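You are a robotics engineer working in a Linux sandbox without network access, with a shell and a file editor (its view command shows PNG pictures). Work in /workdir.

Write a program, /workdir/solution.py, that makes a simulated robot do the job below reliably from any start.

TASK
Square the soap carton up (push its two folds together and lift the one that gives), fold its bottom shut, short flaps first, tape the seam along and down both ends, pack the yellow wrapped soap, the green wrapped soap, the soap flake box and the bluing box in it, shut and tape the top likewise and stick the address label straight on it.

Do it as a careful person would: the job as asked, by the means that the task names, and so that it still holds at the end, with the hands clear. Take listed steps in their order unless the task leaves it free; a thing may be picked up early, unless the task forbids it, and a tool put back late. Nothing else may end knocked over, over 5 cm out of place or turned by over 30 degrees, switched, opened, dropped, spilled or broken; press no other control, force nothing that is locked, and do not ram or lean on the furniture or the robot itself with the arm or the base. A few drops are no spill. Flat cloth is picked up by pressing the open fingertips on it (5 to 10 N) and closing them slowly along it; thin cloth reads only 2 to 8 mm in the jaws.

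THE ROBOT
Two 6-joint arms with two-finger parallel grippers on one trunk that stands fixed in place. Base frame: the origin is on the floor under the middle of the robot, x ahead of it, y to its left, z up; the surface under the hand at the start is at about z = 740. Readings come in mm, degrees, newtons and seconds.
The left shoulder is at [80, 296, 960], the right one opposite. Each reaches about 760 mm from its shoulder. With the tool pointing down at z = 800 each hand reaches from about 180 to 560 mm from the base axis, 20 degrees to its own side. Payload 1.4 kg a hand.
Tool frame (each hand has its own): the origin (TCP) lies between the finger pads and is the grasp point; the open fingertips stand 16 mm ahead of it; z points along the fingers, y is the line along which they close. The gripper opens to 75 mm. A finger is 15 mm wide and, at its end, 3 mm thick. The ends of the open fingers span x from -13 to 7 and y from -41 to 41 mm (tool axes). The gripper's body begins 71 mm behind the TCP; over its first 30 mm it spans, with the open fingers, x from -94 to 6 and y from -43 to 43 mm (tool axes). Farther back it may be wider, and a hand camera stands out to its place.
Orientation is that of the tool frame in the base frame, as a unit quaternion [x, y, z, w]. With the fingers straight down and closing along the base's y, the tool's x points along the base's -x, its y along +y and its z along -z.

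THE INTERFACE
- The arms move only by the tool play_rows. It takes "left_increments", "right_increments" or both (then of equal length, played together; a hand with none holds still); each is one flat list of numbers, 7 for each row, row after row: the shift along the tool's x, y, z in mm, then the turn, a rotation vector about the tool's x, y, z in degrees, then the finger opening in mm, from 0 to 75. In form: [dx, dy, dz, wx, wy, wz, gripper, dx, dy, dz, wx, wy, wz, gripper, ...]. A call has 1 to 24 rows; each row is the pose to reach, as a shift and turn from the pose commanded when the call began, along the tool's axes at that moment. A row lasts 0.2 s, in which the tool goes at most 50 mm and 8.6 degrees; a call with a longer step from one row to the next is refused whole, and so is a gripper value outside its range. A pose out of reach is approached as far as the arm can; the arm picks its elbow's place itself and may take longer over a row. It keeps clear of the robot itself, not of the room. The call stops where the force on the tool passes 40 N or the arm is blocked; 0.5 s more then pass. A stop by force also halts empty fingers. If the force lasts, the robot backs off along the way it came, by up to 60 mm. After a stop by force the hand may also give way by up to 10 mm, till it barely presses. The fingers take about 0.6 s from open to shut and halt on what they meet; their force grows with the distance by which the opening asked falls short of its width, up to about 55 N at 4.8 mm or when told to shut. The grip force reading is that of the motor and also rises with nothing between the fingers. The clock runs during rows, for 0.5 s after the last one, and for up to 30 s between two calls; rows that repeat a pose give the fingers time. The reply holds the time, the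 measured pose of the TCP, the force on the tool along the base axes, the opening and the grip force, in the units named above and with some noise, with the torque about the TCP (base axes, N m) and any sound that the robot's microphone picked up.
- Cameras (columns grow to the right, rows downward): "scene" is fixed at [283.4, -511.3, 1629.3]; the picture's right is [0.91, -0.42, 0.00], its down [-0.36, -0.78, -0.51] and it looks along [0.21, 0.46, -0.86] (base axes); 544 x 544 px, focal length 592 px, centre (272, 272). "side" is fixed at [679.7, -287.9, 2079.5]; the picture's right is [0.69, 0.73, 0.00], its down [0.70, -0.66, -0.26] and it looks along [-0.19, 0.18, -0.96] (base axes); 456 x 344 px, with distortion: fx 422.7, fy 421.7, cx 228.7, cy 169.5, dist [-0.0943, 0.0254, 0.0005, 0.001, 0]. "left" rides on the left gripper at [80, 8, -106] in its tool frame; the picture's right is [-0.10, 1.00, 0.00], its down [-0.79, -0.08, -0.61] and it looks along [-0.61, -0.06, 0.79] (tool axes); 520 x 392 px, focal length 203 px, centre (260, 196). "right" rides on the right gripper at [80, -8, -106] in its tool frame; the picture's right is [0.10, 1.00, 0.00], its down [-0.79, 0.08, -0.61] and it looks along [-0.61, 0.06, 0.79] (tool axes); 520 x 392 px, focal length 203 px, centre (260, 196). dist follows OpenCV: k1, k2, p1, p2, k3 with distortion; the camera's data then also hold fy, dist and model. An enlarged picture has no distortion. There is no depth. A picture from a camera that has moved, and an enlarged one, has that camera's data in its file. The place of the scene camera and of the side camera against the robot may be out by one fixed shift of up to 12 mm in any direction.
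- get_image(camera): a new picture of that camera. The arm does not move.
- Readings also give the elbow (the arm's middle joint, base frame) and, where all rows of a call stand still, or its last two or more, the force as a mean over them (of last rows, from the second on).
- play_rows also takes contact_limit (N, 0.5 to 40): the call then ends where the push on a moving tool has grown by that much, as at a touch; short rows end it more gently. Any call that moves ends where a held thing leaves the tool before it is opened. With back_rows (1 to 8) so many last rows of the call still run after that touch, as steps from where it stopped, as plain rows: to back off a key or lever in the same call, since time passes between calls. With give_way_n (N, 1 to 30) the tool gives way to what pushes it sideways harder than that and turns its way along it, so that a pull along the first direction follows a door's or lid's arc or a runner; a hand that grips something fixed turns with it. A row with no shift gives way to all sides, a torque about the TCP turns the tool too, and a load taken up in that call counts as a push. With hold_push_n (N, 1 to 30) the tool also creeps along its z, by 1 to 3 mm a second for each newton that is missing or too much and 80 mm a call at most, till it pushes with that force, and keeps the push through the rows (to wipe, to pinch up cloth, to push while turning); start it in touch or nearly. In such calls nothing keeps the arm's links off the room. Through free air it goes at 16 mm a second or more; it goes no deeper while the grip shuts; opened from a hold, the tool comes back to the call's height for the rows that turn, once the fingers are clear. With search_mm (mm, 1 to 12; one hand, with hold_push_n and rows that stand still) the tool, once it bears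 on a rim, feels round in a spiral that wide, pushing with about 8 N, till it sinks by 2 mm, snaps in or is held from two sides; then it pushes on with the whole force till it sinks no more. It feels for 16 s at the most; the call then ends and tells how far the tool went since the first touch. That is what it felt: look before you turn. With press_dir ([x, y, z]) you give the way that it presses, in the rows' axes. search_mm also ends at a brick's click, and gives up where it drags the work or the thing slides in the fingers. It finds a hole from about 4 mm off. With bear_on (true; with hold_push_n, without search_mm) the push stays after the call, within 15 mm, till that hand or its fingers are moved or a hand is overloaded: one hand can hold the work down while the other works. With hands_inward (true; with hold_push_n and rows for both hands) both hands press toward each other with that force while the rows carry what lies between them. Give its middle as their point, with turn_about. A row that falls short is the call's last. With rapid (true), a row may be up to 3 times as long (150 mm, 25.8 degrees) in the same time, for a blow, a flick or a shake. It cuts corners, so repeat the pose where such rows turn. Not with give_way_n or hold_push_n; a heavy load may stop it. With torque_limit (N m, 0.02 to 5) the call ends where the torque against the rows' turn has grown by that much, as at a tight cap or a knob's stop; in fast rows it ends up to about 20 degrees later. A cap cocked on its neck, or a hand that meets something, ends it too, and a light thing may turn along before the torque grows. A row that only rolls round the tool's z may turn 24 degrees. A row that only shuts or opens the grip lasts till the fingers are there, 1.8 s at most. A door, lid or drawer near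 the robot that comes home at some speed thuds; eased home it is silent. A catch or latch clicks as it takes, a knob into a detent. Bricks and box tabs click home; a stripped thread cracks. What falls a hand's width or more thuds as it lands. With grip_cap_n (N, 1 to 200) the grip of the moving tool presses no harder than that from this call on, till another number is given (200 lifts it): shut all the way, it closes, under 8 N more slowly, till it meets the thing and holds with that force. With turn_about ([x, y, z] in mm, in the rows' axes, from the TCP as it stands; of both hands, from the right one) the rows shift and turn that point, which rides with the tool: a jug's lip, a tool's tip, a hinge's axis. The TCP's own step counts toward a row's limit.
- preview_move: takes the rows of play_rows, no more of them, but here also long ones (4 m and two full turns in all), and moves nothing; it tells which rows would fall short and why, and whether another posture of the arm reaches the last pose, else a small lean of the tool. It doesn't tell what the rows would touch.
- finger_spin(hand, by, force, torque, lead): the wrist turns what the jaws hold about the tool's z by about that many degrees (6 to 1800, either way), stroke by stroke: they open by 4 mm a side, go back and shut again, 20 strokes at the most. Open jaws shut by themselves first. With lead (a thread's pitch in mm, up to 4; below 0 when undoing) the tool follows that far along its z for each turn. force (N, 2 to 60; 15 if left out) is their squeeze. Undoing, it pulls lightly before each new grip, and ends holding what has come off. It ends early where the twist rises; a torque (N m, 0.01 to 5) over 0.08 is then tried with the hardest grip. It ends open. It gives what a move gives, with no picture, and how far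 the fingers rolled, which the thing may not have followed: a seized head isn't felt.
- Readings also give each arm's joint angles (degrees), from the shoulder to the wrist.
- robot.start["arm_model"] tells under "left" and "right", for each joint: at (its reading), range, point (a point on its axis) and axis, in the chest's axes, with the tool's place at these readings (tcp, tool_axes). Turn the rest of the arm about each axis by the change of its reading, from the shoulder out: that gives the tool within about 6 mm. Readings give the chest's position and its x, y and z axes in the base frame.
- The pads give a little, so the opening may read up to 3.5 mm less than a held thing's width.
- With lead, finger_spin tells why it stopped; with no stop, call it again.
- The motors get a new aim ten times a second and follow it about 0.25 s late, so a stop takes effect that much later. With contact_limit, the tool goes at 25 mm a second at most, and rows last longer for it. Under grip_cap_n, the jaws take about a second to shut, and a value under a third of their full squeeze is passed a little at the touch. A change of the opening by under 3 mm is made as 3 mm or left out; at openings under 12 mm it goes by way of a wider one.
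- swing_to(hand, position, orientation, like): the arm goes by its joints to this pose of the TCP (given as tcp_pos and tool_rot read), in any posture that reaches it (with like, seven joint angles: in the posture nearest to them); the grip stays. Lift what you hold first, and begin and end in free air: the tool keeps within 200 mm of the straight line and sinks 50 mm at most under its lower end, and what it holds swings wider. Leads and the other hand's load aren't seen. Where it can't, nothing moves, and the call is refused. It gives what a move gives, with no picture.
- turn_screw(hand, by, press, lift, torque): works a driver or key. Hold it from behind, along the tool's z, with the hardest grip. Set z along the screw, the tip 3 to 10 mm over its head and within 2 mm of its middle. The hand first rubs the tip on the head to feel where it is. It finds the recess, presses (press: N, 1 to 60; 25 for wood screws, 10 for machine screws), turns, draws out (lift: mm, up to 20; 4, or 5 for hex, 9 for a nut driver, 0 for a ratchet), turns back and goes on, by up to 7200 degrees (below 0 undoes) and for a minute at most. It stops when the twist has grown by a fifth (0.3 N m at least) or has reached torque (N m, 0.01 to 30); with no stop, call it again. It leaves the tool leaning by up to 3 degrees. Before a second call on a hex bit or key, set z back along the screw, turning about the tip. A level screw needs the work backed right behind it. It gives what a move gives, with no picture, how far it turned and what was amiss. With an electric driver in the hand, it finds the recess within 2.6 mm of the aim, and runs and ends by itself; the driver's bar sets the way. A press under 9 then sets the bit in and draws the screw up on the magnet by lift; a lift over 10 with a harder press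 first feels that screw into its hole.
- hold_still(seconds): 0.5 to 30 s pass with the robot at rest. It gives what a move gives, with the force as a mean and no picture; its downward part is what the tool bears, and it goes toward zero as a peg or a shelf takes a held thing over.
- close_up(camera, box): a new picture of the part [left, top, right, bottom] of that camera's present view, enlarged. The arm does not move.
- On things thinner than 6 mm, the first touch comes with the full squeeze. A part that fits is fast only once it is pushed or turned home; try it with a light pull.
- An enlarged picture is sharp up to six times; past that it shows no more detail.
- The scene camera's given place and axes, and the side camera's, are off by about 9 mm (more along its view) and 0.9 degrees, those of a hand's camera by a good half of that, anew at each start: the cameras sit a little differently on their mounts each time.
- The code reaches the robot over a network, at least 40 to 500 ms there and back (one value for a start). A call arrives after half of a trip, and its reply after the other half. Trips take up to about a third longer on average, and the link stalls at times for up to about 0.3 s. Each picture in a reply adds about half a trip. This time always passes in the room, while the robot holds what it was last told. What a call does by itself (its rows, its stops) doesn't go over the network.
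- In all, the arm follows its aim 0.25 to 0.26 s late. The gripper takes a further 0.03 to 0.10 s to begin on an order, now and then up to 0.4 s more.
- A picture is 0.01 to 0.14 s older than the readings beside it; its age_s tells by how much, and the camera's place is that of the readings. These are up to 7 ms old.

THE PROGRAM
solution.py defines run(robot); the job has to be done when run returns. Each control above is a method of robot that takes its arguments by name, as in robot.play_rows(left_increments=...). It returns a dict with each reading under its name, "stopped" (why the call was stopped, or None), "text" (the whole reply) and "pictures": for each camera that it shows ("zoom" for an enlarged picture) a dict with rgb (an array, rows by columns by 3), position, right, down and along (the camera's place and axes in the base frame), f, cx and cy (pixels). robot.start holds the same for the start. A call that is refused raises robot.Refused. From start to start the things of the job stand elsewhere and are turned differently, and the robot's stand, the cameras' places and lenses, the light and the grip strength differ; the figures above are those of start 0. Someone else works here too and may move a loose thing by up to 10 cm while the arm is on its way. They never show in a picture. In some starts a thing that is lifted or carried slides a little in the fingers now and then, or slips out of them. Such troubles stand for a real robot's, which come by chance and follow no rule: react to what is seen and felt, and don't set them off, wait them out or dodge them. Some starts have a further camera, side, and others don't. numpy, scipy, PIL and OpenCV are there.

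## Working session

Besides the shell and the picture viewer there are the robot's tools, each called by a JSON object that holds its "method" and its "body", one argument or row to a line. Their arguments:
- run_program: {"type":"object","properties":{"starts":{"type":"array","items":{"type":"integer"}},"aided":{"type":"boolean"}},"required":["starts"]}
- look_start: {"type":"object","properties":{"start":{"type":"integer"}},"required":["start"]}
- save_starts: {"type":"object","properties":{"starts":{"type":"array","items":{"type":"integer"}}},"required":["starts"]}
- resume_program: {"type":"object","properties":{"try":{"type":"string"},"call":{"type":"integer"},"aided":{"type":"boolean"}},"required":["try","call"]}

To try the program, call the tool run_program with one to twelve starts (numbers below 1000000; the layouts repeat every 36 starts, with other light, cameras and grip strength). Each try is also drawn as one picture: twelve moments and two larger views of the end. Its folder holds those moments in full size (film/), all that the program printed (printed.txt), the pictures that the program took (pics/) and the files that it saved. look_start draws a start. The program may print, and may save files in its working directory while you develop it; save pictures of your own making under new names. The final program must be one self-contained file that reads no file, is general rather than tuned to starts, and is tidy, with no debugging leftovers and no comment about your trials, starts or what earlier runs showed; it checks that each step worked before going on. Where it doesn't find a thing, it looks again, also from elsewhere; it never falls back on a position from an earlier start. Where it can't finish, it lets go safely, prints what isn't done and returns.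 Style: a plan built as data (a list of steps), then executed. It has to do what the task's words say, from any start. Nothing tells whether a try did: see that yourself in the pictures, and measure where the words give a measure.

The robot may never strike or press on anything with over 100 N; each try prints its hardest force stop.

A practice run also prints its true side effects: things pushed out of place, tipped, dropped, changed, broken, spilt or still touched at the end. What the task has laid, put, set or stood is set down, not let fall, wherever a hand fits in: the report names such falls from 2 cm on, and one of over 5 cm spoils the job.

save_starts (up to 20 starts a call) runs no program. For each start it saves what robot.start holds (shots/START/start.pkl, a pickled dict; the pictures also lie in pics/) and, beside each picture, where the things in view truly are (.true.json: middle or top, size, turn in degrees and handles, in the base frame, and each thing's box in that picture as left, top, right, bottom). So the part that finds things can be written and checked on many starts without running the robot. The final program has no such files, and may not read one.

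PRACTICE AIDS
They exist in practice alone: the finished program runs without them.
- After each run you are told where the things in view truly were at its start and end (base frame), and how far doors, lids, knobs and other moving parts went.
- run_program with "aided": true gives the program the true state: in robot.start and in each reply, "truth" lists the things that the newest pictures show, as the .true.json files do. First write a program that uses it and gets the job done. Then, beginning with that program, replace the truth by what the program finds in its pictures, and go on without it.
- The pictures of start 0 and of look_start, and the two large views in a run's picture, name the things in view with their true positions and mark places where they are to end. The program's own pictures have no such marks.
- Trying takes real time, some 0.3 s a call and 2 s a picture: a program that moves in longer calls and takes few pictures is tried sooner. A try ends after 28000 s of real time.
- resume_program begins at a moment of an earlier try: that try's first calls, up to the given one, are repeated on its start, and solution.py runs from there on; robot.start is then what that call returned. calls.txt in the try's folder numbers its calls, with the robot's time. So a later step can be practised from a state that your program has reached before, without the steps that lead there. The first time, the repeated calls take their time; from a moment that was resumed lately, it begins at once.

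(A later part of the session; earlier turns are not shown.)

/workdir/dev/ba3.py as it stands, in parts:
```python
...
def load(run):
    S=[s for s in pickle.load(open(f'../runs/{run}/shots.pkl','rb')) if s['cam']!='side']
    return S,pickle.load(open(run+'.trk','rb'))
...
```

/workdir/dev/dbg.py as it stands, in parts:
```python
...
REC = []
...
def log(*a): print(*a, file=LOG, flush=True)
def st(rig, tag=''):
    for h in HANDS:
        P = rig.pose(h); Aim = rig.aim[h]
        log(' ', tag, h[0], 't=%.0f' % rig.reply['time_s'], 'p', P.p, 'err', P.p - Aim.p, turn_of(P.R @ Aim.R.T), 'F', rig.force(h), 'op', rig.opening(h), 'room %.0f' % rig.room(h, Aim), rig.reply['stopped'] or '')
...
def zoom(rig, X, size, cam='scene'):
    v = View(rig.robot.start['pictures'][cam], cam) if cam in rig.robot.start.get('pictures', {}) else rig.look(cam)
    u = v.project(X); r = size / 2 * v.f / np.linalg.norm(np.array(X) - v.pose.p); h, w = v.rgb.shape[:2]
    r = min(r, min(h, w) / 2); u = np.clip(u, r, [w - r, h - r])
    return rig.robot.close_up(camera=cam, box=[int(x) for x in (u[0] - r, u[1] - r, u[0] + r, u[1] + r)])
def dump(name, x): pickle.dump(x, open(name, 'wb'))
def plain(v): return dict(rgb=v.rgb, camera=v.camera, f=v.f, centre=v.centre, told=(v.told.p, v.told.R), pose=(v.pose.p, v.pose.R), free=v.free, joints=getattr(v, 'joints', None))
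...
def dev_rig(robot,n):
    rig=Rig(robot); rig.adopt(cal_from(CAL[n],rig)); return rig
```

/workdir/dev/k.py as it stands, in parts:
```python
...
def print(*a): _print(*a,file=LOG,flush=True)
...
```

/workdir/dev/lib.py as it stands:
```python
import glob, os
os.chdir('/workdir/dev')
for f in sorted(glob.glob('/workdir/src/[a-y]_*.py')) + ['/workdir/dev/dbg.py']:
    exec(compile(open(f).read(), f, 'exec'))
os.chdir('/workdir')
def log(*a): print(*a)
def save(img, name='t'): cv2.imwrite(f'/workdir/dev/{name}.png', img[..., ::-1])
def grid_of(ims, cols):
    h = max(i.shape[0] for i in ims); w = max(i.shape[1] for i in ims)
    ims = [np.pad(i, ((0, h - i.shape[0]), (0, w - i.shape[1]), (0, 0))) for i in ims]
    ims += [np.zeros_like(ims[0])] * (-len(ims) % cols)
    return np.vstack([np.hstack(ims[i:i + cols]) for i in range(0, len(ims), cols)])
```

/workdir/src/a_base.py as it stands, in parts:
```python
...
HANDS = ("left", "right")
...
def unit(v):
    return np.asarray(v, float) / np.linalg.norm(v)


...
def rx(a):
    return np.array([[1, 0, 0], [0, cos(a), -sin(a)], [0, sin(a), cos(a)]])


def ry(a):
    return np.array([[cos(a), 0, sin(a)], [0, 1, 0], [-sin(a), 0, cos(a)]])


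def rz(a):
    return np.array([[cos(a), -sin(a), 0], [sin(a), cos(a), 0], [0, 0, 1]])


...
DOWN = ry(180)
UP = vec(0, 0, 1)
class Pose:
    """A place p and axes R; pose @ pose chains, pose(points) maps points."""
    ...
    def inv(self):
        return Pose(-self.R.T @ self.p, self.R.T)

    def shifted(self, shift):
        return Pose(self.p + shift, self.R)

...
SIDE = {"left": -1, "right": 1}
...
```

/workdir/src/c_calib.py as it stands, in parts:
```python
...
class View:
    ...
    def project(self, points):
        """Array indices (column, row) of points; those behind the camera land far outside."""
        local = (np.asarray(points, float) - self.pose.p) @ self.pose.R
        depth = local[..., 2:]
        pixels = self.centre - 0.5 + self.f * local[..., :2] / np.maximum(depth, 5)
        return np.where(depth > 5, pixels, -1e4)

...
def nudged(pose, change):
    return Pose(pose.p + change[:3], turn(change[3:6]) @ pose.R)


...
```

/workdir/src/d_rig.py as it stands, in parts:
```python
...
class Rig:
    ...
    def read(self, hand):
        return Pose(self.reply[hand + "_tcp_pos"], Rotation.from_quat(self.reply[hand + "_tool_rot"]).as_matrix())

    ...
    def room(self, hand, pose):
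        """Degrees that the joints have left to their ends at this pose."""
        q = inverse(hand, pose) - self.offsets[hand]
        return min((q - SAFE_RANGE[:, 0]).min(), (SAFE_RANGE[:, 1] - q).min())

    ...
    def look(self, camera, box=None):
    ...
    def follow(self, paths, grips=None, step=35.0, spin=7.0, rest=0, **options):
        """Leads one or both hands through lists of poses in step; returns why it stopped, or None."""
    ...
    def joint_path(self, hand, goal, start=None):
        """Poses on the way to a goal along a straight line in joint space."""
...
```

View /workdir/start0/pics/000_scene.png

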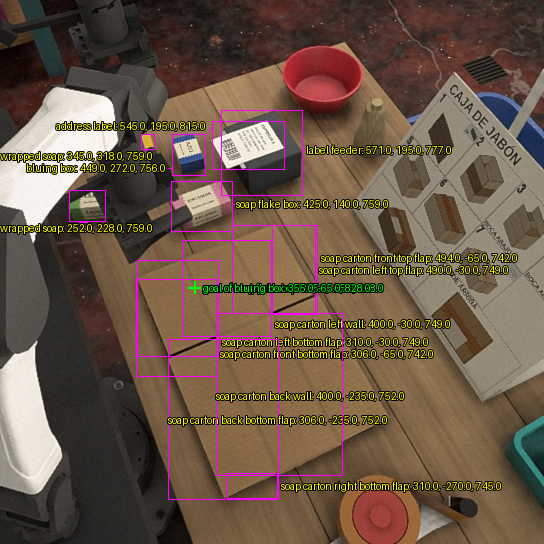

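```bash
cd /workdir && for r in 009 010 011 012 013 016 017; do echo $r $(ls runs/${r}_start0/pics/*.png | xargs -n1 basename | tr '\n' ' '); done; cat dev/e6.py dev/e7.py; cat runs/016_start0/log.txt | cut -c1-200
```

```text
009 000_left.png 000_right.png 000_scene.png 000_side.png 006_scene.png 008_scene.png 010_scene.png 012_scene.png 014_scene.png 016_scene.png 018_scene.png 020_scene.png 021_zoom.png 023_scene.png 025_scene.png 027_scene.png 030_scene.png
010 000_left.png 000_right.png 000_scene.png 000_side.png 004_scene.png 006_right.png 008_side.png 011_side.png 013_side.png 016_side.png 018_side.png 021_side.png 023_side.png 024_zoom.png 027_scene.png 029_scene.png 031_scene.png 034_scene.png
011 000_left.png 000_right.png 000_scene.png 000_side.png 003_right.png 005_zoom.png 007_right.png 008_zoom.png 010_right.png 011_zoom.png 014_right.png 015_zoom.png 019_right.png 020_zoom.png 024_right.png 025_zoom.png 026_right.png 029_left.png 030_zoom.png 032_left.png 034_zoom.png
012 000_left.png 000_right.png 000_scene.png 000_side.png 004_right.png 005_zoom.png 007_right.png 009_zoom.png 011_right.png 012_zoom.png 015_right.png 016_zoom.png 020_right.png 021_zoom.png 025_right.png 026_zoom.png 027_right.png
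013 000_left.png 000_right.png 000_scene.png 000_side.png 004_right.png
016 000_left.png 000_right.png 000_scene.png 000_side.png 004_scene.png 006_right.png 008_side.png 011_side.png 013_side.png 015_side.png 018_side.png 021_side.png 023_side.png 027_side.png 029_side.png 036_side.png 042_side.png 046_side.png 051_side.png 056_side.png 061_side.png 063_side.png 066_scene.png
017 000_left.png 000_right.png 000_scene.png 000_side.png 004_right.png 006_right.png 009_right.png 011_right.png 014_right.png 016_right.png 018_right.png 021_right.png 024_side.png 025_right.png 027_right.png 030_side.png 032_side.png 034_right.png 037_side.png 041_side.png 042_right.png 045_side.png 048_side.png 051_scene.png
def run(robot):
    rig=dev_rig(robot,0); V=[]
    for p,R in [((400,-490,850),DOWN),((500,-490,840),DOWN),((320,-500,840),ry(10)@DOWN),((470,-430,830),rz(-90)@DOWN),((500,-530,840),rz(80)@DOWN),((350,-450,830),rz(-90)@DOWN)]:
        P=Pose(p,R); rig.go('right',*rig.joint_path('right',P),rest=2); st(rig)
        v=rig.look('right'); V.append(plain(v)); z=rig.look('right',(130,0,390,196)); V.append(plain(z))
    D=truth(rig,'right'); log(D.get('red tape gun'))
    dump('v.pkl',V)
    rig.reply=robot.play_rows(right_increments=[x for i in range(1,9) for x in (-40*i,0,-20*i,0,0,0,75)]); log(rig.reply['text'],list(rig.reply))
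def run(robot):
    rig=dev_rig(robot,0); V=[]
    for p,R in [((400,-490,850),DOWN),((500,-490,840),DOWN),((320,-500,840),ry(10)@DOWN),((440,-400,850),DOWN),((320,-400,850),DOWN)]:
        P=Pose(p,R); rig.go('right',*rig.joint_path('right',P),rest=2); st(rig); log(rig.reply['right_joint angles'], inverse('right',rig.read('right')))
        for k in range(4):
            v=rig.look('right'); V.append(plain(v)); log('  ',v.told.p,v.joints)
        rig.reply=robot.hold_still(seconds=.5); st(rig);  log(rig.reply['right_joint angles'])
    dump('v.pkl',V)
  in l t=6 p [399.5  66.1 755.9] err [-0.5  4.1  3.9] [ 0.5 -0.2 -0.2] F [-2.9  2.7  1.9] op 0.0 room 61 
  in r t=6 p [ 402.4 -368.9  756.4] err [  2.4 -13.9   3.4] [-1.5 -0.8 -0.4] F [ 3.4 -6.5  1.3] op 0.0 room 37 
TRUTH  [400.0, -65.0, 742.0] -90.0 0 {'bbf': 0.0, 'btf': 0.0, 'back wall': 178.0, 'fbf': 0.0, 'ftf': 0.0, 'lbf': 0.0, 'ltf': 0.0, 'left wall': 2.0}
  in l t=8 p [400.   59.6 755.9] err [-0.  12.6  3.9] [0.9 0.4 0.5] F [-3.2  6.8  3.4] op 0.0 room 61 
  in r t=8 p [ 403.1 -361.9  756.5] err [  3.1 -21.9   3.5] [-3.1 -1.  -0.3] F [ 1.4 -8.2  3.9] op 0.0 room 39 
TRUTH  [400.0, -67.0, 742.0] -90.0 0 {'bbf': 0.0, 'back wall': 178.0, 'fbf': 0.0, 'lbf': 0.0, 'ltf': 0.0, 'left wall': 2.0, 'rbf': -0.0, 'right wall': 2.0}
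  th4 l t=10 p [400.   59.4 755.9] err [-0.  12.4  3.9] [1.1 0.3 0.5] F [-3.1  6.9  4.4] op 0.0 room 61 
  th4 r t=10 p [ 402.8 -361.7  756.8] err [  2.8 -19.1  -1.1] [-2.7 -0.7  0.1] F [ 0.4 -6.6  2. ] op 0.0 room 38 
TRUTH  [400.0, -67.0, 742.0] -90.0 0 {'bbf': 0.0, 'back wall': 178.0, 'fbf': 0.0, 'lbf': 0.0, 'ltf': 0.0, 'left wall': 2.0, 'rbf': -0.0, 'right wall': 2.0}
  th8 l t=13 p [400.   59.4 756. ] err [-0.  12.4  4. ] [1.1 0.3 0.5] F [-3.1  5.9  4.6] op 0.0 room 61 
  th8 r t=13 p [ 403.  -361.1  759.4] err [  3.  -17.8  -9.3] [-3.  -0.8  0.5] F [ 1.7 -5.2 -2.8] op 0.0 room 37 
TRUTH  [400.0, -67.0, 742.0] -90.0 0 {'bbf': 0.0, 'back wall': 178.0, 'fbf': 0.0, 'lbf': 0.0, 'ltf': 0.0, 'left wall': 2.0, 'rbf': -0.0, 'right wall': 2.0}
  th14 l t=15 p [400.   59.4 756. ] err [-0.  12.4  4. ] [1.1 0.3 0.5] F [-2.3  6.2  4.4] op 0.0 room 61 
  th14 r t=15 p [ 403.8 -360.1  777.4] err [  3.8 -17.3  -7.3] [-2.8 -1.1  0.5] F [ 1.6 -4.7 -2.7] op 0.0 room 36 
TRUTH  [401.0, -67.0, 748.0] -90.0 3 {'bbf': 0.0, 'back wall': 178.0, 'fbf': 0.0, 'lbf': 0.0, 'ltf': 0.0, 'left wall': 2.0, 'rbf': -0.0, 'right wall': 2.0}
  th25 l t=18 p [400.   59.4 756. ] err [-0.  12.4  4. ] [1.2 0.3 0.5] F [-2.7  6.2  3.2] op 0.0 room 61 
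  th25 r t=18 p [ 403.9 -356.3  804.9] err [  3.9 -19.1  -7.7] [-3.1 -0.9  0.5] F [ 2.6 -5.6 -1.9] op 0.0 room 33 
TRUTH  [401.0, -66.0, 755.0] -90.0 7 {'bbf': 0.0, 'back wall': 178.0, 'fbf': 0.0, 'lbf': 0.0, 'ltf': 0.0, 'left wall': 2.0, 'rbf': -0.0, 'right wall': 2.0}
  th45 l t=21 p [400.   59.5 756. ] err [-0.  12.5  4. ] [1.2 0.3 0.5] F [-3.6  6.4  5.1] op 0.0 room 61 
  th45 r t=21 p [ 402.  -345.1  851.4] err [  2.  -34.8  -5.9] [-6.7 -0.7  0.6] F [ 2.2 -9.  -0.4] op 0.0 room 27 
TRUTH  [400.0, -64.0, 769.0] -90.0 13 {'bbf': 0.0, 'back wall': 178.0, 'fbf': 0.0, 'lbf': 0.0, 'ltf': 0.0, 'left wall': 2.0, 'rbf': -0.0, 'right wall': 2.0}
  th70 l t=24 p [400.1  59.7 756. ] err [ 0.1 12.7  4. ] [1.3 0.3 0.5] F [-2.7  5.   6. ] op 0.0 room 61 
  th70 r t=24 p [ 398.8 -321.9  909.5] err [ -1.2 -74.7  11.9] [-15.6   0.1   0.8] F [ -3.7 -16.4   3.5] op 0.0 room 19 
TRUTH  [399.0, -59.0, 786.0] -90.0 22 {'bbf': 0.0, 'back wall': 178.0, 'fbf': 0.0, 'ftf': 0.0, 'lbf': 0.0, 'ltf': 0.0, 'left wall': 2.0, 'rbf': -0.0, 'right wall': 2.0}
  th95 l t=28 p [400.   59.5 756. ] err [-0.  12.5  4. ] [1.4 0.4 0.5] F [-2.1  6.3  4.4] op 0.0 room 61 
  th95 r t=28 p [ 393.8 -189.4  913. ] err [ -6.2 -16.5   5.7] [-2.4  0.6  0. ] F [-4.6 -5.6  0.8] op 0.0 room 15 
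TRUTH  [398.0, -71.0, 743.0] -91.0 0 {'bbf': 0.0, 'back wall': 87.1, 'fbf': 0.5, 'lbf': 0.0, 'ltf': 1.8, 'left wall': 92.9, 'rbf': -0.0, 'rtf': -0.0, 'right wall': 92.9}
TRUTH  [400.0, -70.0, 742.0] -90.0 0 {'bbf': 0.0, 'back wall': 146.5, 'fbf': 0.5, 'lbf': 0.0, 'ltf': 1.4, 'left wall': 33.5, 'rbf': -0.0, 'rtf': -0.0, 'right wall': 33.5}
TRUTH  [400.0, -70.0, 742.0] -90.0 0 {'fbf': 0.5, 'ftf': 0.1, 'lbf': 0.0, 'ltf': 1.4, 'left wall': 30.2, 'rbf': -0.0, 'rtf': -0.0, 'right wall': 30.2}
[ 78.6  60.4  81.7  25.5 136.8 -16.7]
STOP left hand out of reach, approached as far as the arm can ["left hand out of reach, approached as far as the arm can: row 23 (row 23: the arm would meet the robot's body; short by 8.0 mm and 3.0 d
STOP left hand out of reach, approached as far as the arm can ["left hand out of reach, approached as far as the arm can: row 1 (row 1: the arm would meet the robot's body; short by 15.0 mm and 3.0 de
  hold l t=47 p [239.4 -91.8 835.3] err [0. 0. 0.] [0. 0. 0.] F [0.3 2.6 0.3] op 0.0 room 36 
  hold r t=47 p [ 398.1 -402.6  853.1] err [-1.9  2.4 -6.9] [ 0.7  0.8 -0.5] F [-0.1 -0.3 -1.2] op 0.0 room 26 
STOP left hand out of reach, approached as far as the arm can ["left hand out of reach, approached as far as the arm can: row 1 (row 1: the arm would meet the robot's body; short by 8.0 mm and 1.0 deg
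  hold l t=48 p [239.3 -91.9 835.3] err [0. 0. 0.] [0. 0. 0.] F [ 0.7  3.5 -0.2] op 0.0 room 36 
  hold r t=48 p [ 398.1 -402.7  853.2] err [-1.9  2.3 -6.8] [ 0.7  0.6 -0.5] F [ 1.4  0.6 -1.1] op 0.0 room 26 
TRUTH  [399.0, -71.0, 742.0] -90.0 0 {'bbf': 0.0, 'back wall': 151.9, 'fbf': 0.5, 'lbf': 0.2, 'left wall': 28.1, 'rbf': -0.0, 'rtf': -0.0, 'right wall': 28.1}
  top110 l t=62 p [239.1 -92.3 835.2] err [-0.3 -0.4 -0.1] [ 0.  -0.  -0.1] F [0.9 3.1 0.8] op 0.0 room 36 
  top110 r t=62 p [ 395.7 -174.9  910.1] err [ -4.3 -29.4  21.5] [-4.9 -1.  -0.1] F [-4.9 -8.1  8.4] op 0.0 room 21 
TRUTH  [405.0, 22.0, 742.0] -92.0 0 {'bbf': 0.0, 'btf': 0.0, 'back wall': 117.1, 'fbf': 0.5, 'lbf': 0.2, 'left wall': 62.9, 'rbf': -0.0, 'rtf': -0.0, 'right wall': 62.9}
TRUTH rest [405.0, 22.0, 742.0] -92.0 0 {'bbf': 0.0, 'btf': 0.0, 'back wall': 150.4, 'fbf': 0.5, 'lbf': 0.2, 'rbf': -0.0, 'rtf': -0.0, 'right wall': 29.6}
  top130 l t=83 p [238.9 -92.7 835. ] err [-0.5 -0.8 -0.3] [ 0.2 -0.1 -0.2] F [ 0.   1.7 -0.4] op 0.0 room 36 
  top130 r t=83 p [ 397.5 -101.2  867.4] err [-2.5 -2.8  2.9] [0.3 0.5 0.1] F [-4.6 -2.5  0.4] op 0.0 room 20 
TRUTH  [405.0, 22.0, 742.0] -92.0 0 {'bbf': 0.0, 'btf': 0.0, 'back wall': 150.4, 'fbf': 0.5, 'lbf': 0.2, 'left wall': 29.6, 'rbf': -0.0, 'rtf': -0.0, 'right wall': 29.6}
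TRUTH rest [405.0, 22.0, 742.0] -92.0 0 {'bbf': 0.0, 'btf': 0.0, 'back wall': 150.4, 'fbf': 0.5, 'lbf': 0.2, 'rbf': -0.0, 'rtf': -0.0, 'right wall': 29.6}
STOP right hand out of reach, approached as far as the arm can ['right hand out of reach, approached as far as the arm can: row 23 (row 23: the arm would meet the other arm; short by 5.0 mm and 0.0 de
  top150 l t=106 p [238.8 -92.8 835. ] err [-0.6 -0.9 -0.3] [ 0.2 -0.1 -0.2] F [-0.2  1.1  1.1] op 0.0 room 36 
  top150 r t=106 p [398.2 -95.6 863.1] err [0. 0. 0.] [0. 0. 0.] F [-1.4 -1.3  0. ] op 0.0 room 20 
TRUTH  [405.0, 22.0, 742.0] -92.0 0 {'bbf': 0.0, 'btf': 0.0, 'back wall': 150.4, 'fbf': 0.5, 'lbf': 0.2, 'left wall': 29.6, 'rbf': -0.0, 'rtf': -0.0, 'right wall': 29.6}
STOP right hand out of reach, approached as far as the arm can ['right hand out of reach, approached as far as the arm can: row 1 (row 1: the arm would meet the other arm; short by 9.0 mm and 0.0 degr
TRUTH rest [405.0, 22.0, 742.0] -92.0 0 {'bbf': 0.0, 'btf': 0.0, 'back wall': 150.4, 'fbf': 0.5, 'lbf': 0.2, 'left wall': 29.6, 'rbf': -0.0, 'rtf': -0.0, 'right wall': 29.6}
TRUTH  [405.0, 22.0, 742.0] -92.0 0 {'bbf': 0.0, 'btf': 0.0, 'back wall': 150.4, 'fbf': 0.5, 'lbf': 0.2, 'left wall': 29.6, 'rbf': -0.0, 'rtf': -0.0, 'right wall': 29.6}
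```

```bash
cd /workdir && cat > dev/e10.py <<'EOF'
def cam_pose(rig,hand,eye,target,up=UP):
    """tool pose so the camera at eye looks at target"""
    z=unit(np.array(target,float)-eye); x=unit(np.cross(z,up)); y=np.cross(z,x)
    return Pose(eye,np.column_stack([x,y,z]))@rig.mounts[hand].inv()
def hz(rig,hand,X,r=43):
    v=rig.look(hand); u=np.clip(v.project(X),r,[520-r,392-r]); z=rig.look(hand,(u[0]-r,u[1]-r,u[0]+r,u[1]+r)); return z
def run(robot):
    rig=dev_rig(robot,0); V=[]
    C=Pose((400,-65,740))
    # left camera at fold A, right camera at fold C
    PL=Pose((345,95,790),rz(-90)@ry(-15)@DOWN); PR=Pose((345,-385,790),rz(90)@ry(-15)@DOWN)
    for dl,dr in (((0,0,0),(0,0,0)),):
        rig.follow({'left':rig.joint_path('left',PL.shifted((0,0,60)))+[PL],'right':rig.joint_path('right',PR.shifted((0,0,60)))+[PR]},rest=2)
        st(rig)
        V+=[plain(hz(rig,'left',C((-55,120,4)))),plain(hz(rig,'right',C((-55,-290,10))))]
        V+=[plain(hz(rig,'left',C((-125,120,4)))),plain(hz(rig,'right',C((-125,-290,10))))]
    zoom(rig,C((-70,120,4)),170); zoom(rig,C((-70,-290,4)),170); zoom(rig,C((70,-290,4)),170)
    dump('v.pkl',V)
EOF
./mk dev/e10.py
```

```text
14:46:53
```

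{"method": "run_program", "body": {
  "starts": [0],
  "aided": true
}}

```text
start 0: the program ran to its end; ended at 14 s after 13 calls; force stops 0; side effects: none; picture: runs/020_start0/film.png
truly, at the start (base frame, mm): soap carton middle [400.0, -65.0, 742.0], turned -90.0 degrees; wrapped soap middle [345.0, 318.0, 759.0], turned -5.0 degrees; soap carton inside top [355.0, -65.0, 828.0], turned -90.0 degrees; wrapped soap middle [252.0, 228.0, 759.0], turned -19.0 degrees; soap flake box middle [425.0, 140.0, 759.0], turned 0.0 degrees; bluing box middle [449.0, 272.0, 756.0], turned -96.0 degrees; address label middle [545.0, 195.0, 815.0], turned -90.0 degrees; soap carton left bottom flap middle [310.0, -30.0, 749.0], turned to 0.0 degrees (shut 90.0, open 0.0); soap carton front bottom flap middle [306.0, -65.0, 742.0], turned to 0.0 degrees (shut 90.0, open 0.0); soap carton left wall middle [400.0, -30.0, 749.0], turned to 2.0 degrees (shut 90.0, open 0.0); soap carton left top flap middle [490.0, -30.0, 749.0], turned to 0.0 degrees (shut 90.0, open 0.0); soap carton back bottom flap middle [306.0, -235.0, 752.0], turned to 0.0 degrees (shut 90.0, open 0.0); soap carton front top flap middle [494.0, -65.0, 742.0], turned to 0.0 degrees (shut 90.0, open 0.0); soap carton back wall middle [400.0, -235.0, 752.0], turned to 178.0 degrees (shut 90.0, open 0.0); soap carton right bottom flap middle [310.0, -270.0, 745.0], turned to -0.0 degrees (shut 90.0, open 0.0); label feeder middle [571.0, 195.0, 777.0], turned -90.0 degrees
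truly, at the end (base frame, mm): soap carton middle [400.0, -65.0, 742.0], turned -90.0 degrees; wrapped soap middle [345.0, 318.0, 759.0], turned -5.0 degrees; soap carton inside top [355.0, -65.0, 828.0], turned -90.0 degrees; wrapped soap middle [252.0, 228.0, 759.0], turned -19.0 degrees; soap flake box middle [425.0, 140.0, 759.0], turned 0.0 degrees; bluing box middle [449.0, 272.0, 756.0], turned -96.0 degrees; address label middle [545.0, 195.0, 815.0], turned -90.0 degrees; soap carton right bottom flap middle [310.0, -270.0, 745.0], turned to -0.0 degrees (shut 90.0, open 0.0); soap carton left bottom flap middle [310.0, -30.0, 749.0], turned to 0.0 degrees (shut 90.0, open 0.0); red tape gun middle [409.0, -486.0, 769.0], turned 10.0 degrees; soap carton right wall middle [400.0, -270.0, 745.0], turned to 2.0 degrees (shut 90.0, open 0.0); soap carton left wall middle [400.0, -30.0, 749.0], turned to 2.0 degrees (shut 90.0, open 0.0); soap carton back bottom flap middle [306.0, -235.0, 752.0], turned to 0.0 degrees (shut 90.0, open 0.0); soap carton front bottom flap middle [306.0, -65.0, 742.0], turned to 0.0 degrees (shut 90.0, open 0.0); soap carton back wall middle [400.0, -235.0, 752.0], turned to 178.0 degrees (shut 90.0, open 0.0); soap carton left top flap middle [490.0, -30.0, 749.0], turned to 0.0 degrees (shut 90.0, open 0.0)
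truly, parts that move: soap carton left bottom flap turns from 90 (shut) to 0 (open) degrees: 0 at the start, 0 to 0 on the way, 0 at the end; soap carton front bottom flap turns from 90 (shut) to 0 (open) degrees: 0 at the start, 0 to 0 on the way, 0 at the end; soap carton left wall turns from 90 (shut) to 0 (open) degrees: 2 at the start, 2 to 2 on the way, 2 at the end; soap carton left top flap turns from 90 (shut) to 0 (open) degrees: 0 at the start, 0 to 0 on the way, 0 at the end; soap carton back bottom flap turns from 90 (shut) to 0 (open) degrees: 0 at the start, 0 to 0 on the way, 0 at the end; soap carton front top flap turns from 90 (shut) to 0 (open) degrees: 0 at the start, 0 to 0 on the way, 0 at the end; soap carton back wall turns from 90 (shut) to 0 (open) degrees: 178 at the start, 178 to 178 on the way, 178 at the end; soap carton right bottom flap turns from 90 (shut) to 0 (open) degrees: -0 at the start, -0 to -0 on the way, -0 at the end
```

```bash
cd /workdir && ./last 3 520 zoom 7
```

```text
14:48:01
runs/020_start0
   l t=8 p [347.6  94.9 795.2] err [ 2.6 -0.1  5.2] [-0.  -0.6  0.4] F [0.8 0.2 1.5] op 75.1 room 53 
   r t=8 p [ 345.3 -386.   795.8] err [ 0.3 -1.   5.8] [-0.5  0.  -0.4] F [0.1 0.3 0.8] op 75.1 room 13 
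```

View /workdir/dev/t.png

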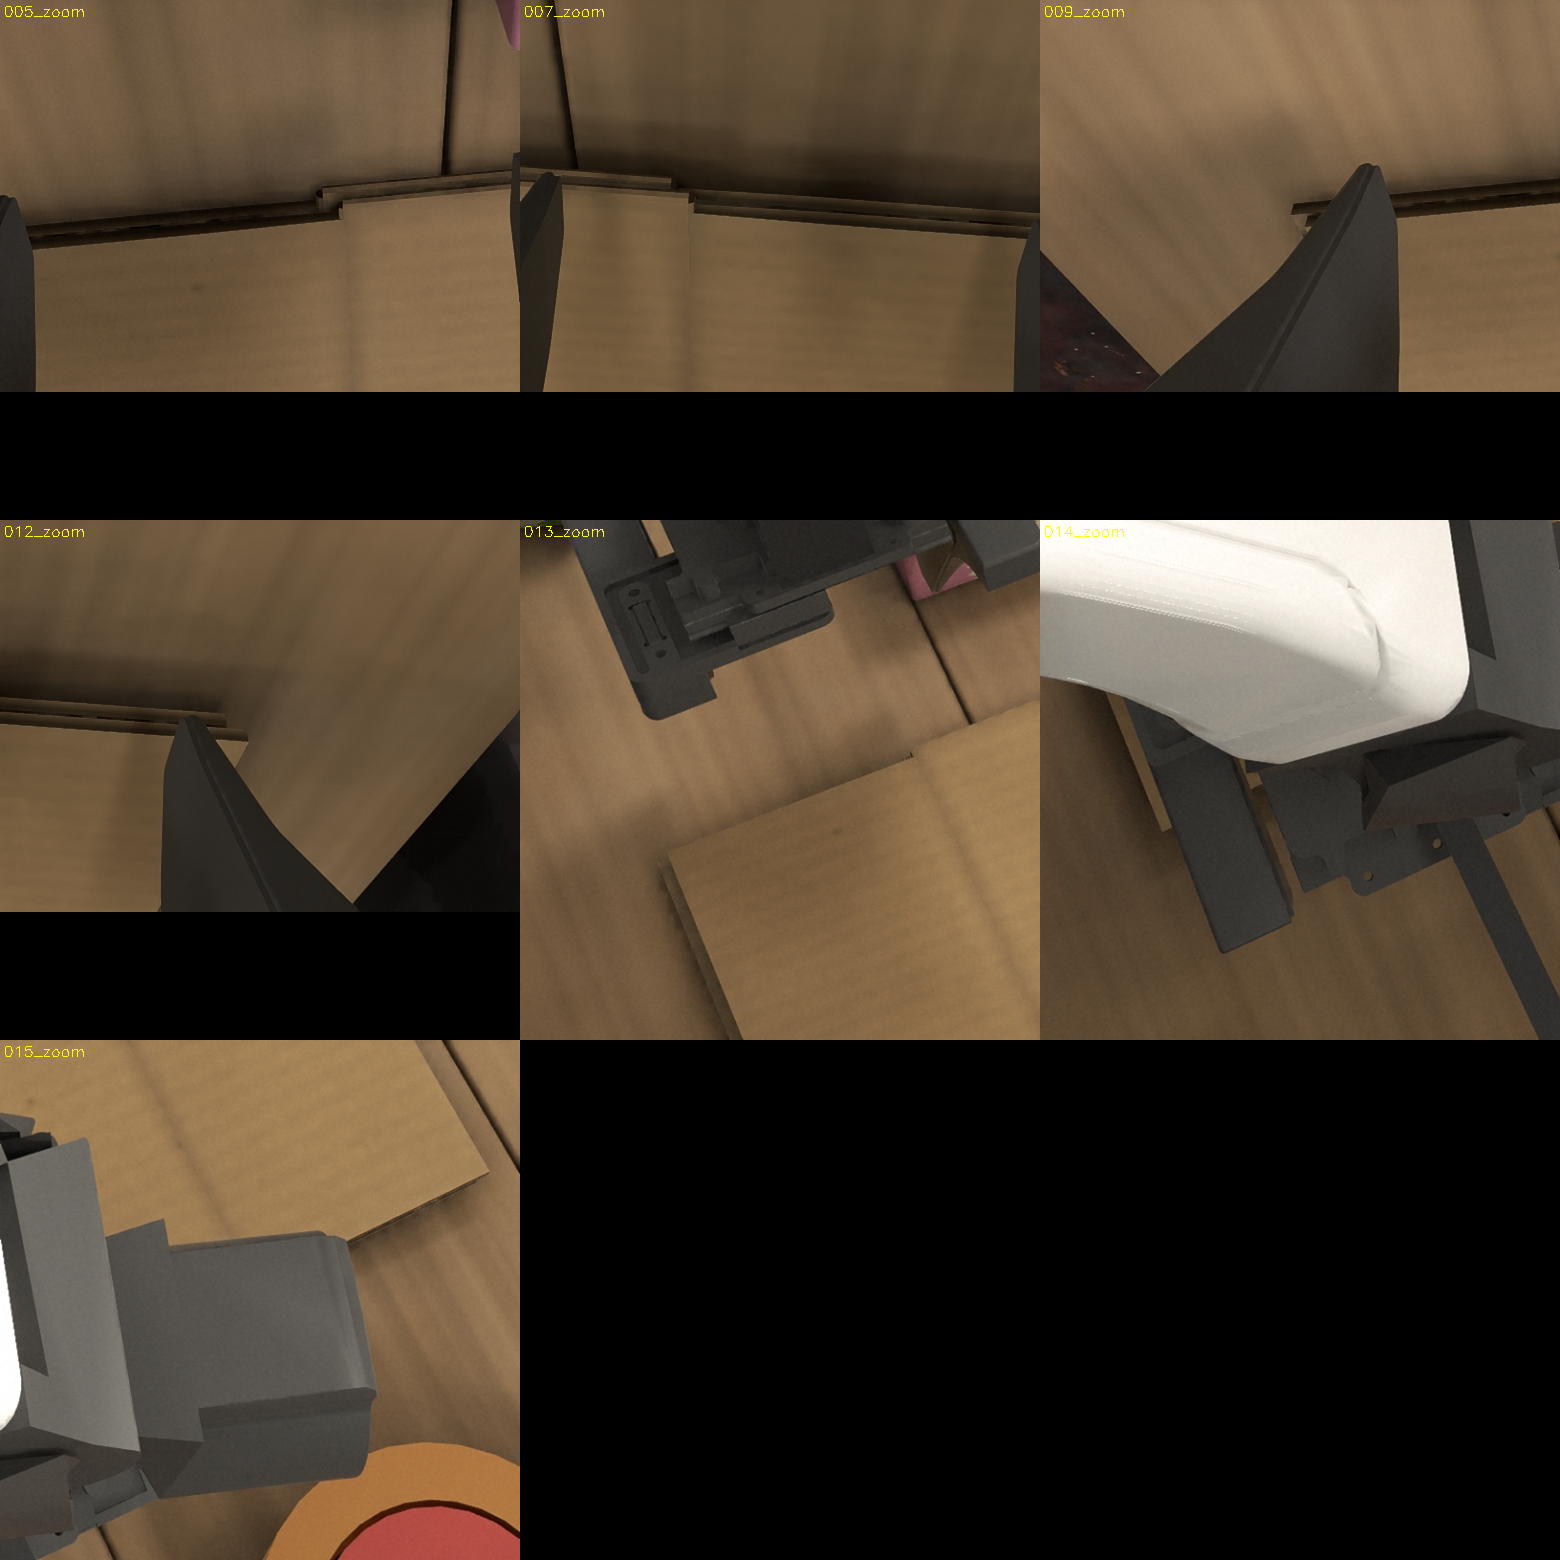

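```bash
cd /workdir && cat > dev/e11.py <<'EOF'
def run(robot):
    import os
    log(os.getcwd(), os.access('/workdir/dev', os.W_OK), os.listdir('/workdir/dev')[:3] if os.path.isdir('/workdir/dev') else None)
    rig=dev_rig(robot,0); rng=np.random.default_rng(1)
    for k in range(36):
        paths={}
        for h in HANDS:
            while True:
                if k%3==0:
                    P=Pose((rng.uniform(300,560),-SIDE[h]*rng.uniform(130,400),rng.uniform(900,980)),rz(rng.uniform(-40,40))@rx(rng.uniform(-30,30))@ry(-rng.uniform(0,60))@DOWN)
                else:
                    s=[0,25,6][k%3]; P=nudged(rig.aim[h],np.r_[rng.normal(0,s,3),rng.normal(0,s/6,3)])
                if rig.room(h,P)>12 and P.p[2]>880 and abs(P.p[1])>110: break
            paths[h]=rig.joint_path(h,P)
        rig.follow(paths,rest=k%2*2)
    dump('rec.pkl',REC)
EOF
./mk dev/e11.py
```

```text
14:49:15
```

{"method": "run_program", "body": {
  "starts": [0,9],
  "aided": true
}}

```text
start 0: the program ran to its end; ended at 79 s after 36 calls; force stops 0; side effects: none; picture: runs/021_start0/film.png
truly, at the start (base frame, mm): soap carton middle [400.0, -65.0, 742.0], turned -90.0 degrees; wrapped soap middle [345.0, 318.0, 759.0], turned -5.0 degrees; soap carton inside top [355.0, -65.0, 828.0], turned -90.0 degrees; wrapped soap middle [252.0, 228.0, 759.0], turned -19.0 degrees; soap flake box middle [425.0, 140.0, 759.0], turned 0.0 degrees; bluing box middle [449.0, 272.0, 756.0], turned -96.0 degrees; address label middle [545.0, 195.0, 815.0], turned -90.0 degrees; soap carton left bottom flap middle [310.0, -30.0, 749.0], turned to 0.0 degrees (shut 90.0, open 0.0); soap carton front bottom flap middle [306.0, -65.0, 742.0], turned to 0.0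 degrees (shut 90.0, open 0.0); soap carton left wall middle [400.0, -30.0, 749.0], turned to 2.0 degrees (shut 90.0, open 0.0); soap carton left top flap middle [490.0, -30.0, 749.0], turned to 0.0 degrees (shut 90.0, open 0.0); soap carton back bottom flap middle [306.0, -235.0, 752.0], turned to 0.0 degrees (shut 90.0, open 0.0); soap carton front top flap middle [494.0, -65.0, 742.0], turned to 0.0 degrees (shut 90.0, open 0.0); soap carton back wall middle [400.0, -235.0, 752.0], turned to 178.0 degrees (shut 90.0, open 0.0); soap carton right bottom flap middle [310.0, -270.0, 745.0], turned to -0.0 degrees (shut 90.0, open 0.0); label feeder middle [571.0, 195.0, 777.0], turned -90.0 degrees
truly, at the end (base frame, mm): soap carton middle [400.0, -65.0, 742.0], turned -90.0 degrees; wrapped soap middle [345.0, 318.0, 759.0], turned -5.0 degrees; soap carton inside top [355.0, -65.0, 828.0], turned -90.0 degrees; wrapped soap middle [252.0, 228.0, 759.0], turned -19.0 degrees; soap flake box middle [425.0, 140.0, 759.0], turned 0.0 degrees; bluing box middle [449.0, 272.0, 756.0], turned -96.0 degrees; address label middle [545.0, 195.0, 815.0], turned -90.0 degrees; label feeder middle [571.0, 195.0, 777.0], turned -90.0 degrees; soap carton right bottom flap middle [310.0, -270.0, 745.0], turned to -0.0 degrees (shut 90.0, open 0.0); soap carton back bottom flap middle [306.0, -235.0, 752.0], turned to 0.0 degrees (shut 90.0, open 0.0); soap carton back wall middle [400.0, -235.0, 752.0], turned to 178.0 degrees (shut 90.0, open 0.0); red tape gun middle [409.0, -486.0, 769.0], turned 10.0 degrees; soap carton back top flap middle [494.0, -235.0, 752.0], turned to 0.0 degrees (shut 90.0, open 0.0); twine cone middle [790.0, 150.0, 799.0], turned -90.0 degrees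; oddments bowl middle [770.0, 320.0, 770.0], turned -90.0 degrees; soap carton left top flap middle [490.0, -30.0, 749.0], turned to 0.0 degrees (shut 90.0, open 0.0)
truly, parts that move: soap carton left bottom flap turns from 90 (shut) to 0 (open) degrees: 0 at the start, 0 to 0 on the way, 0 at the end; soap carton front bottom flap turns from 90 (shut) to 0 (open) degrees: 0 at the start, 0 to 0 on the way, 0 at the end; soap carton left wall turns from 90 (shut) to 0 (open) degrees: 2 at the start, 2 to 2 on the way, 2 at the end; soap carton left top flap turns from 90 (shut) to 0 (open) degrees: 0 at the start, 0 to 0 on the way, 0 at the end; soap carton back bottom flap turns from 90 (shut) to 0 (open) degrees: 0 at the start, 0 to 0 on the way, 0 at the end; soap carton front top flap turns from 90 (shut) to 0 (open) degrees: 0 at the start, 0 to 0 on the way, 0 at the end; soap carton back wall turns from 90 (shut) to 0 (open) degrees: 178 at the start, 178 to 178 on the way, 178 at the end; soap carton right bottom flap turns from 90 (shut) to 0 (open) degrees: -0 at the start, -0 to -0 on the way, -0 at the end

start 9: the program ran to its end; ended at 74 s after 36 calls; force stops 0; side effects: none; picture: runs/021_start9/film.png
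truly, at the start (base frame, mm): soap carton middle [456.0, -147.0, 742.0], turned -94.0 degrees; wrapped soap middle [289.0, 44.0, 759.0], turned 93.0 degrees; soap carton inside top [411.0, -144.0, 828.0], turned -94.0 degrees; wrapped soap middle [386.0, 210.0, 759.0], turned -83.0 degrees; soap flake box middle [418.0, 79.0, 759.0], turned -52.0 degrees; bluing box middle [492.0, 260.0, 756.0], turned -152.0 degrees; address label middle [605.0, 70.0, 815.0], turned -85.0 degrees; soap carton front bottom flap middle [362.0, -141.0, 742.0], turned to 0.0 degrees (shut 90.0, open 0.0); soap carton left bottom flap middle [368.0, -106.0, 749.0], turned to 0.0 degrees (shut 90.0, open 0.0); soap carton left wall middle [458.0, -112.0, 749.0], turned to 2.0 degrees (shut 90.0, open 0.0); soap carton back bottom flap middle [351.0, -310.0, 752.0], turned to 0.0 degrees (shut 90.0, open 0.0); soap carton back wall middle [445.0, -316.0, 752.0], turned to 178.0 degrees (shut 90.0, open 0.0); soap carton left top flap middle [548.0, -117.0, 749.0], turned to 0.0 degrees (shut 90.0, open 0.0); soap carton front top flap middle [549.0, -153.0, 742.0], turned to 0.0 degrees (shut 90.0, open 0.0); soap carton back top flap middle [539.0, -322.0, 752.0], turned to 0.0 degrees (shut 90.0, open 0.0); soap carton right top flap middle [532.0, -357.0, 745.0], turned to -0.0 degrees (shut 90.0, open 0.0)
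truly, at the end (base frame, mm): soap carton middle [456.0, -147.0, 742.0], turned -94.0 degrees; wrapped soap middle [289.0, 44.0, 759.0], turned 93.0 degrees; soap carton inside top [411.0, -144.0, 828.0], turned -94.0 degrees; wrapped soap middle [386.0, 210.0, 759.0], turned -83.0 degrees; soap flake box middle [418.0, 79.0, 759.0], turned -52.0 degrees; bluing box middle [492.0, 260.0, 756.0], turned -152.0 degrees; address label middle [605.0, 70.0, 815.0], turned -85.0 degrees; soap carton back bottom flap middle [351.0, -310.0, 752.0], turned to 0.0 degrees (shut 90.0, open 0.0); soap carton back wall middle [445.0, -316.0, 752.0], turned to 178.0 degrees (shut 90.0, open 0.0); label feeder middle [630.0, 72.0, 777.0], turned -85.0 degrees; soap carton front bottom flap middle [362.0, -141.0, 742.0], turned to 0.0 degrees (shut 90.0, open 0.0); soap carton right top flap middle [532.0, -357.0, 745.0], turned to -0.0 degrees (shut 90.0, open 0.0); soap carton back top flap middle [539.0, -322.0, 752.0], turned to 0.0 degrees (shut 90.0, open 0.0); soap carton left bottom flap middle [368.0, -106.0, 749.0], turned to 0.0 degrees (shut 90.0, open 0.0); soap carton left wall middle [458.0, -112.0, 749.0], turned to 2.0 degrees (shut 90.0, open 0.0); oddments bowl middle [820.0, 220.0, 770.0], turned -90.0 degrees
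truly, parts that move: soap carton front bottom flap turns from 90 (shut) to 0 (open) degrees: 0 at the start, 0 to 0 on the way, 0 at the end; soap carton left bottom flap turns from 90 (shut) to 0 (open) degrees: 0 at the start, 0 to 0 on the way, 0 at the end; soap carton left wall turns from 90 (shut) to 0 (open) degrees: 2 at the start, 2 to 2 on the way, 2 at the end; soap carton back bottom flap turns from 90 (shut) to 0 (open) degrees: 0 at the start, 0 to 0 on the way, 0 at the end; soap carton back wall turns from 90 (shut) to 0 (open) degrees: 178 at the start, 178 to 178 on the way, 178 at the end; soap carton left top flap turns from 90 (shut) to 0 (open) degrees: 0 at the start, 0 to 0 on the way, 0 at the end; soap carton front top flap turns from 90 (shut) to 0 (open) degrees: 0 at the start, 0 to 0 on the way, 0 at the end; soap carton back top flap turns from 90 (shut) to 0 (open) degrees: 0 at the start, 0 to 0 on the way, 0 at the end
```

```bash
cd /workdir; head -3 runs/021_start0/log.txt; cat > dev/f1.py <<'EOF'
exec(open('/workdir/dev/lib.py').read())
np.set_printoptions(precision=2)
for run in ('021_start0','021_start9'):
    R=pickle.load(open(f'/workdir/runs/{run}/rec.pkl','rb'))
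    for h in HANDS:
        r=[x for x in R if x[0]==h]
        E=np.array([x[3]-x[2][-1] for x in r]); D=np.array([x[2][-1]-x[2][0] for x in r]); Q=np.array([x[3] for x in r])
        print(run,h)
        for j in range(6):
            big=np.abs(D[:,j])>2.0
            A=np.column_stack([np.ones(len(E)),np.sign(D[:,j])])
            c=np.linalg.lstsq(A[big],E[big,j],rcond=None)[0]
            # play model
            best=None
            for f in np.arange(0.1,2,.05):
              for b in np.arange(-1,1,.05):
                res=[]
                for k in range(1,len(r)):
                    q=r[k-1][3][j]
                    for a in r[k][2][1:,j]: q=np.clip(q,a+b-f,a+b+f)
                    res.append(q-r[k][3][j])
                s=np.sqrt(np.mean(np.square(res)))
                if best is None or s<best[0]: best=(s,f,b)
            print(' j',j,'rms %.2f'%np.sqrt(np.mean(E[:,j]**2)),'bias,fric',c,'res %.2f'%np.std(E[big,j]-A[big]@c),'play',np.array(best))
EOF
python3 dev/f1.py
```

```text
/workdir/runs/021_start0 True ['ba3.py', 'dbg.py', 'k2.py']
021_start0 left
 j 0 rms 0.26 bias,fric [ 0.   -0.22] res 0.17 play [0.15 0.2  0.  ]
 j 1 rms 0.55 bias,fric [-0.08 -0.56] res 0.21 play [ 0.21  0.5  -0.05]
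 j 2 rms 0.57 bias,fric [ 0.13 -0.58] res 0.20 play [0.2  0.55 0.15]
 j 3 rms 0.49 bias,fric [ 0.08 -0.41] res 0.30 play [0.31 0.4  0.  ]
 j 4 rms 0.51 bias,fric [-0.11 -0.54] res 0.21 play [ 0.2  0.5 -0.1]
 j 5 rms 0.46 bias,fric [-0.08 -0.43] res 0.16 play [ 0.18  0.4  -0.1 ]
021_start0 right
 j 0 rms 0.23 bias,fric [-0.06 -0.2 ] res 0.11 play [ 0.12  0.2  -0.05]
 j 1 rms 0.56 bias,fric [-0.08 -0.53] res 0.23 play [ 0.23  0.5  -0.1 ]
 j 2 rms 0.62 bias,fric [ 0.12 -0.55] res 0.24 play [0.26 0.55 0.15]
 j 3 rms 0.52 bias,fric [-0.12 -0.39] res 0.31 play [ 0.33  0.35 -0.15]
 j 4 rms 0.51 bias,fric [ 0.02 -0.49] res 0.18 play [0.21 0.5  0.1 ]
 j 5 rms 0.46 bias,fric [-0.   -0.46] res 0.16 play [0.14 0.45 0.  ]
021_start9 left
 j 0 rms 0.30 bias,fric [-0.04 -0.24] res 0.16 play [ 0.16  0.25 -0.1 ]
 j 1 rms 0.53 bias,fric [-0.06 -0.54] res 0.20 play [ 0.21  0.5  -0.05]
 j 2 rms 0.63 bias,fric [ 0.18 -0.57] res 0.25 play [0.25 0.6  0.15]
 j 3 rms 0.57 bias,fric [ 0.06 -0.47] res 0.30 play [0.34 0.45 0.  ]
 j 4 rms 0.45 bias,fric [-0.17 -0.4 ] res 0.18 play [ 0.21  0.4  -0.15]
 j 5 rms 0.40 bias,fric [-0.11 -0.35] res 0.16 play [ 0.17  0.35 -0.1 ]
021_start9 right
 j 0 rms 0.32 bias,fric [-0.01 -0.28] res 0.17 play [0.16 0.3  0.  ]
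 j 1 rms 0.61 bias,fric [ 0.01 -0.59] res 0.21 play [0.2 0.6 0. ]
 j 2 rms 0.69 bias,fric [ 0.14 -0.62] res 0.28 play [0.28 0.65 0.1 ]
 j 3 rms 0.50 bias,fric [ 0.01 -0.4 ] res 0.35 play [ 0.35  0.35 -0.05]
 j 4 rms 0.49 bias,fric [-0.06 -0.49] res 0.17 play [ 0.19  0.5  -0.05]
 j 5 rms 0.48 bias,fric [ 0.05 -0.44] res 0.21 play [0.22 0.45 0.05]
```

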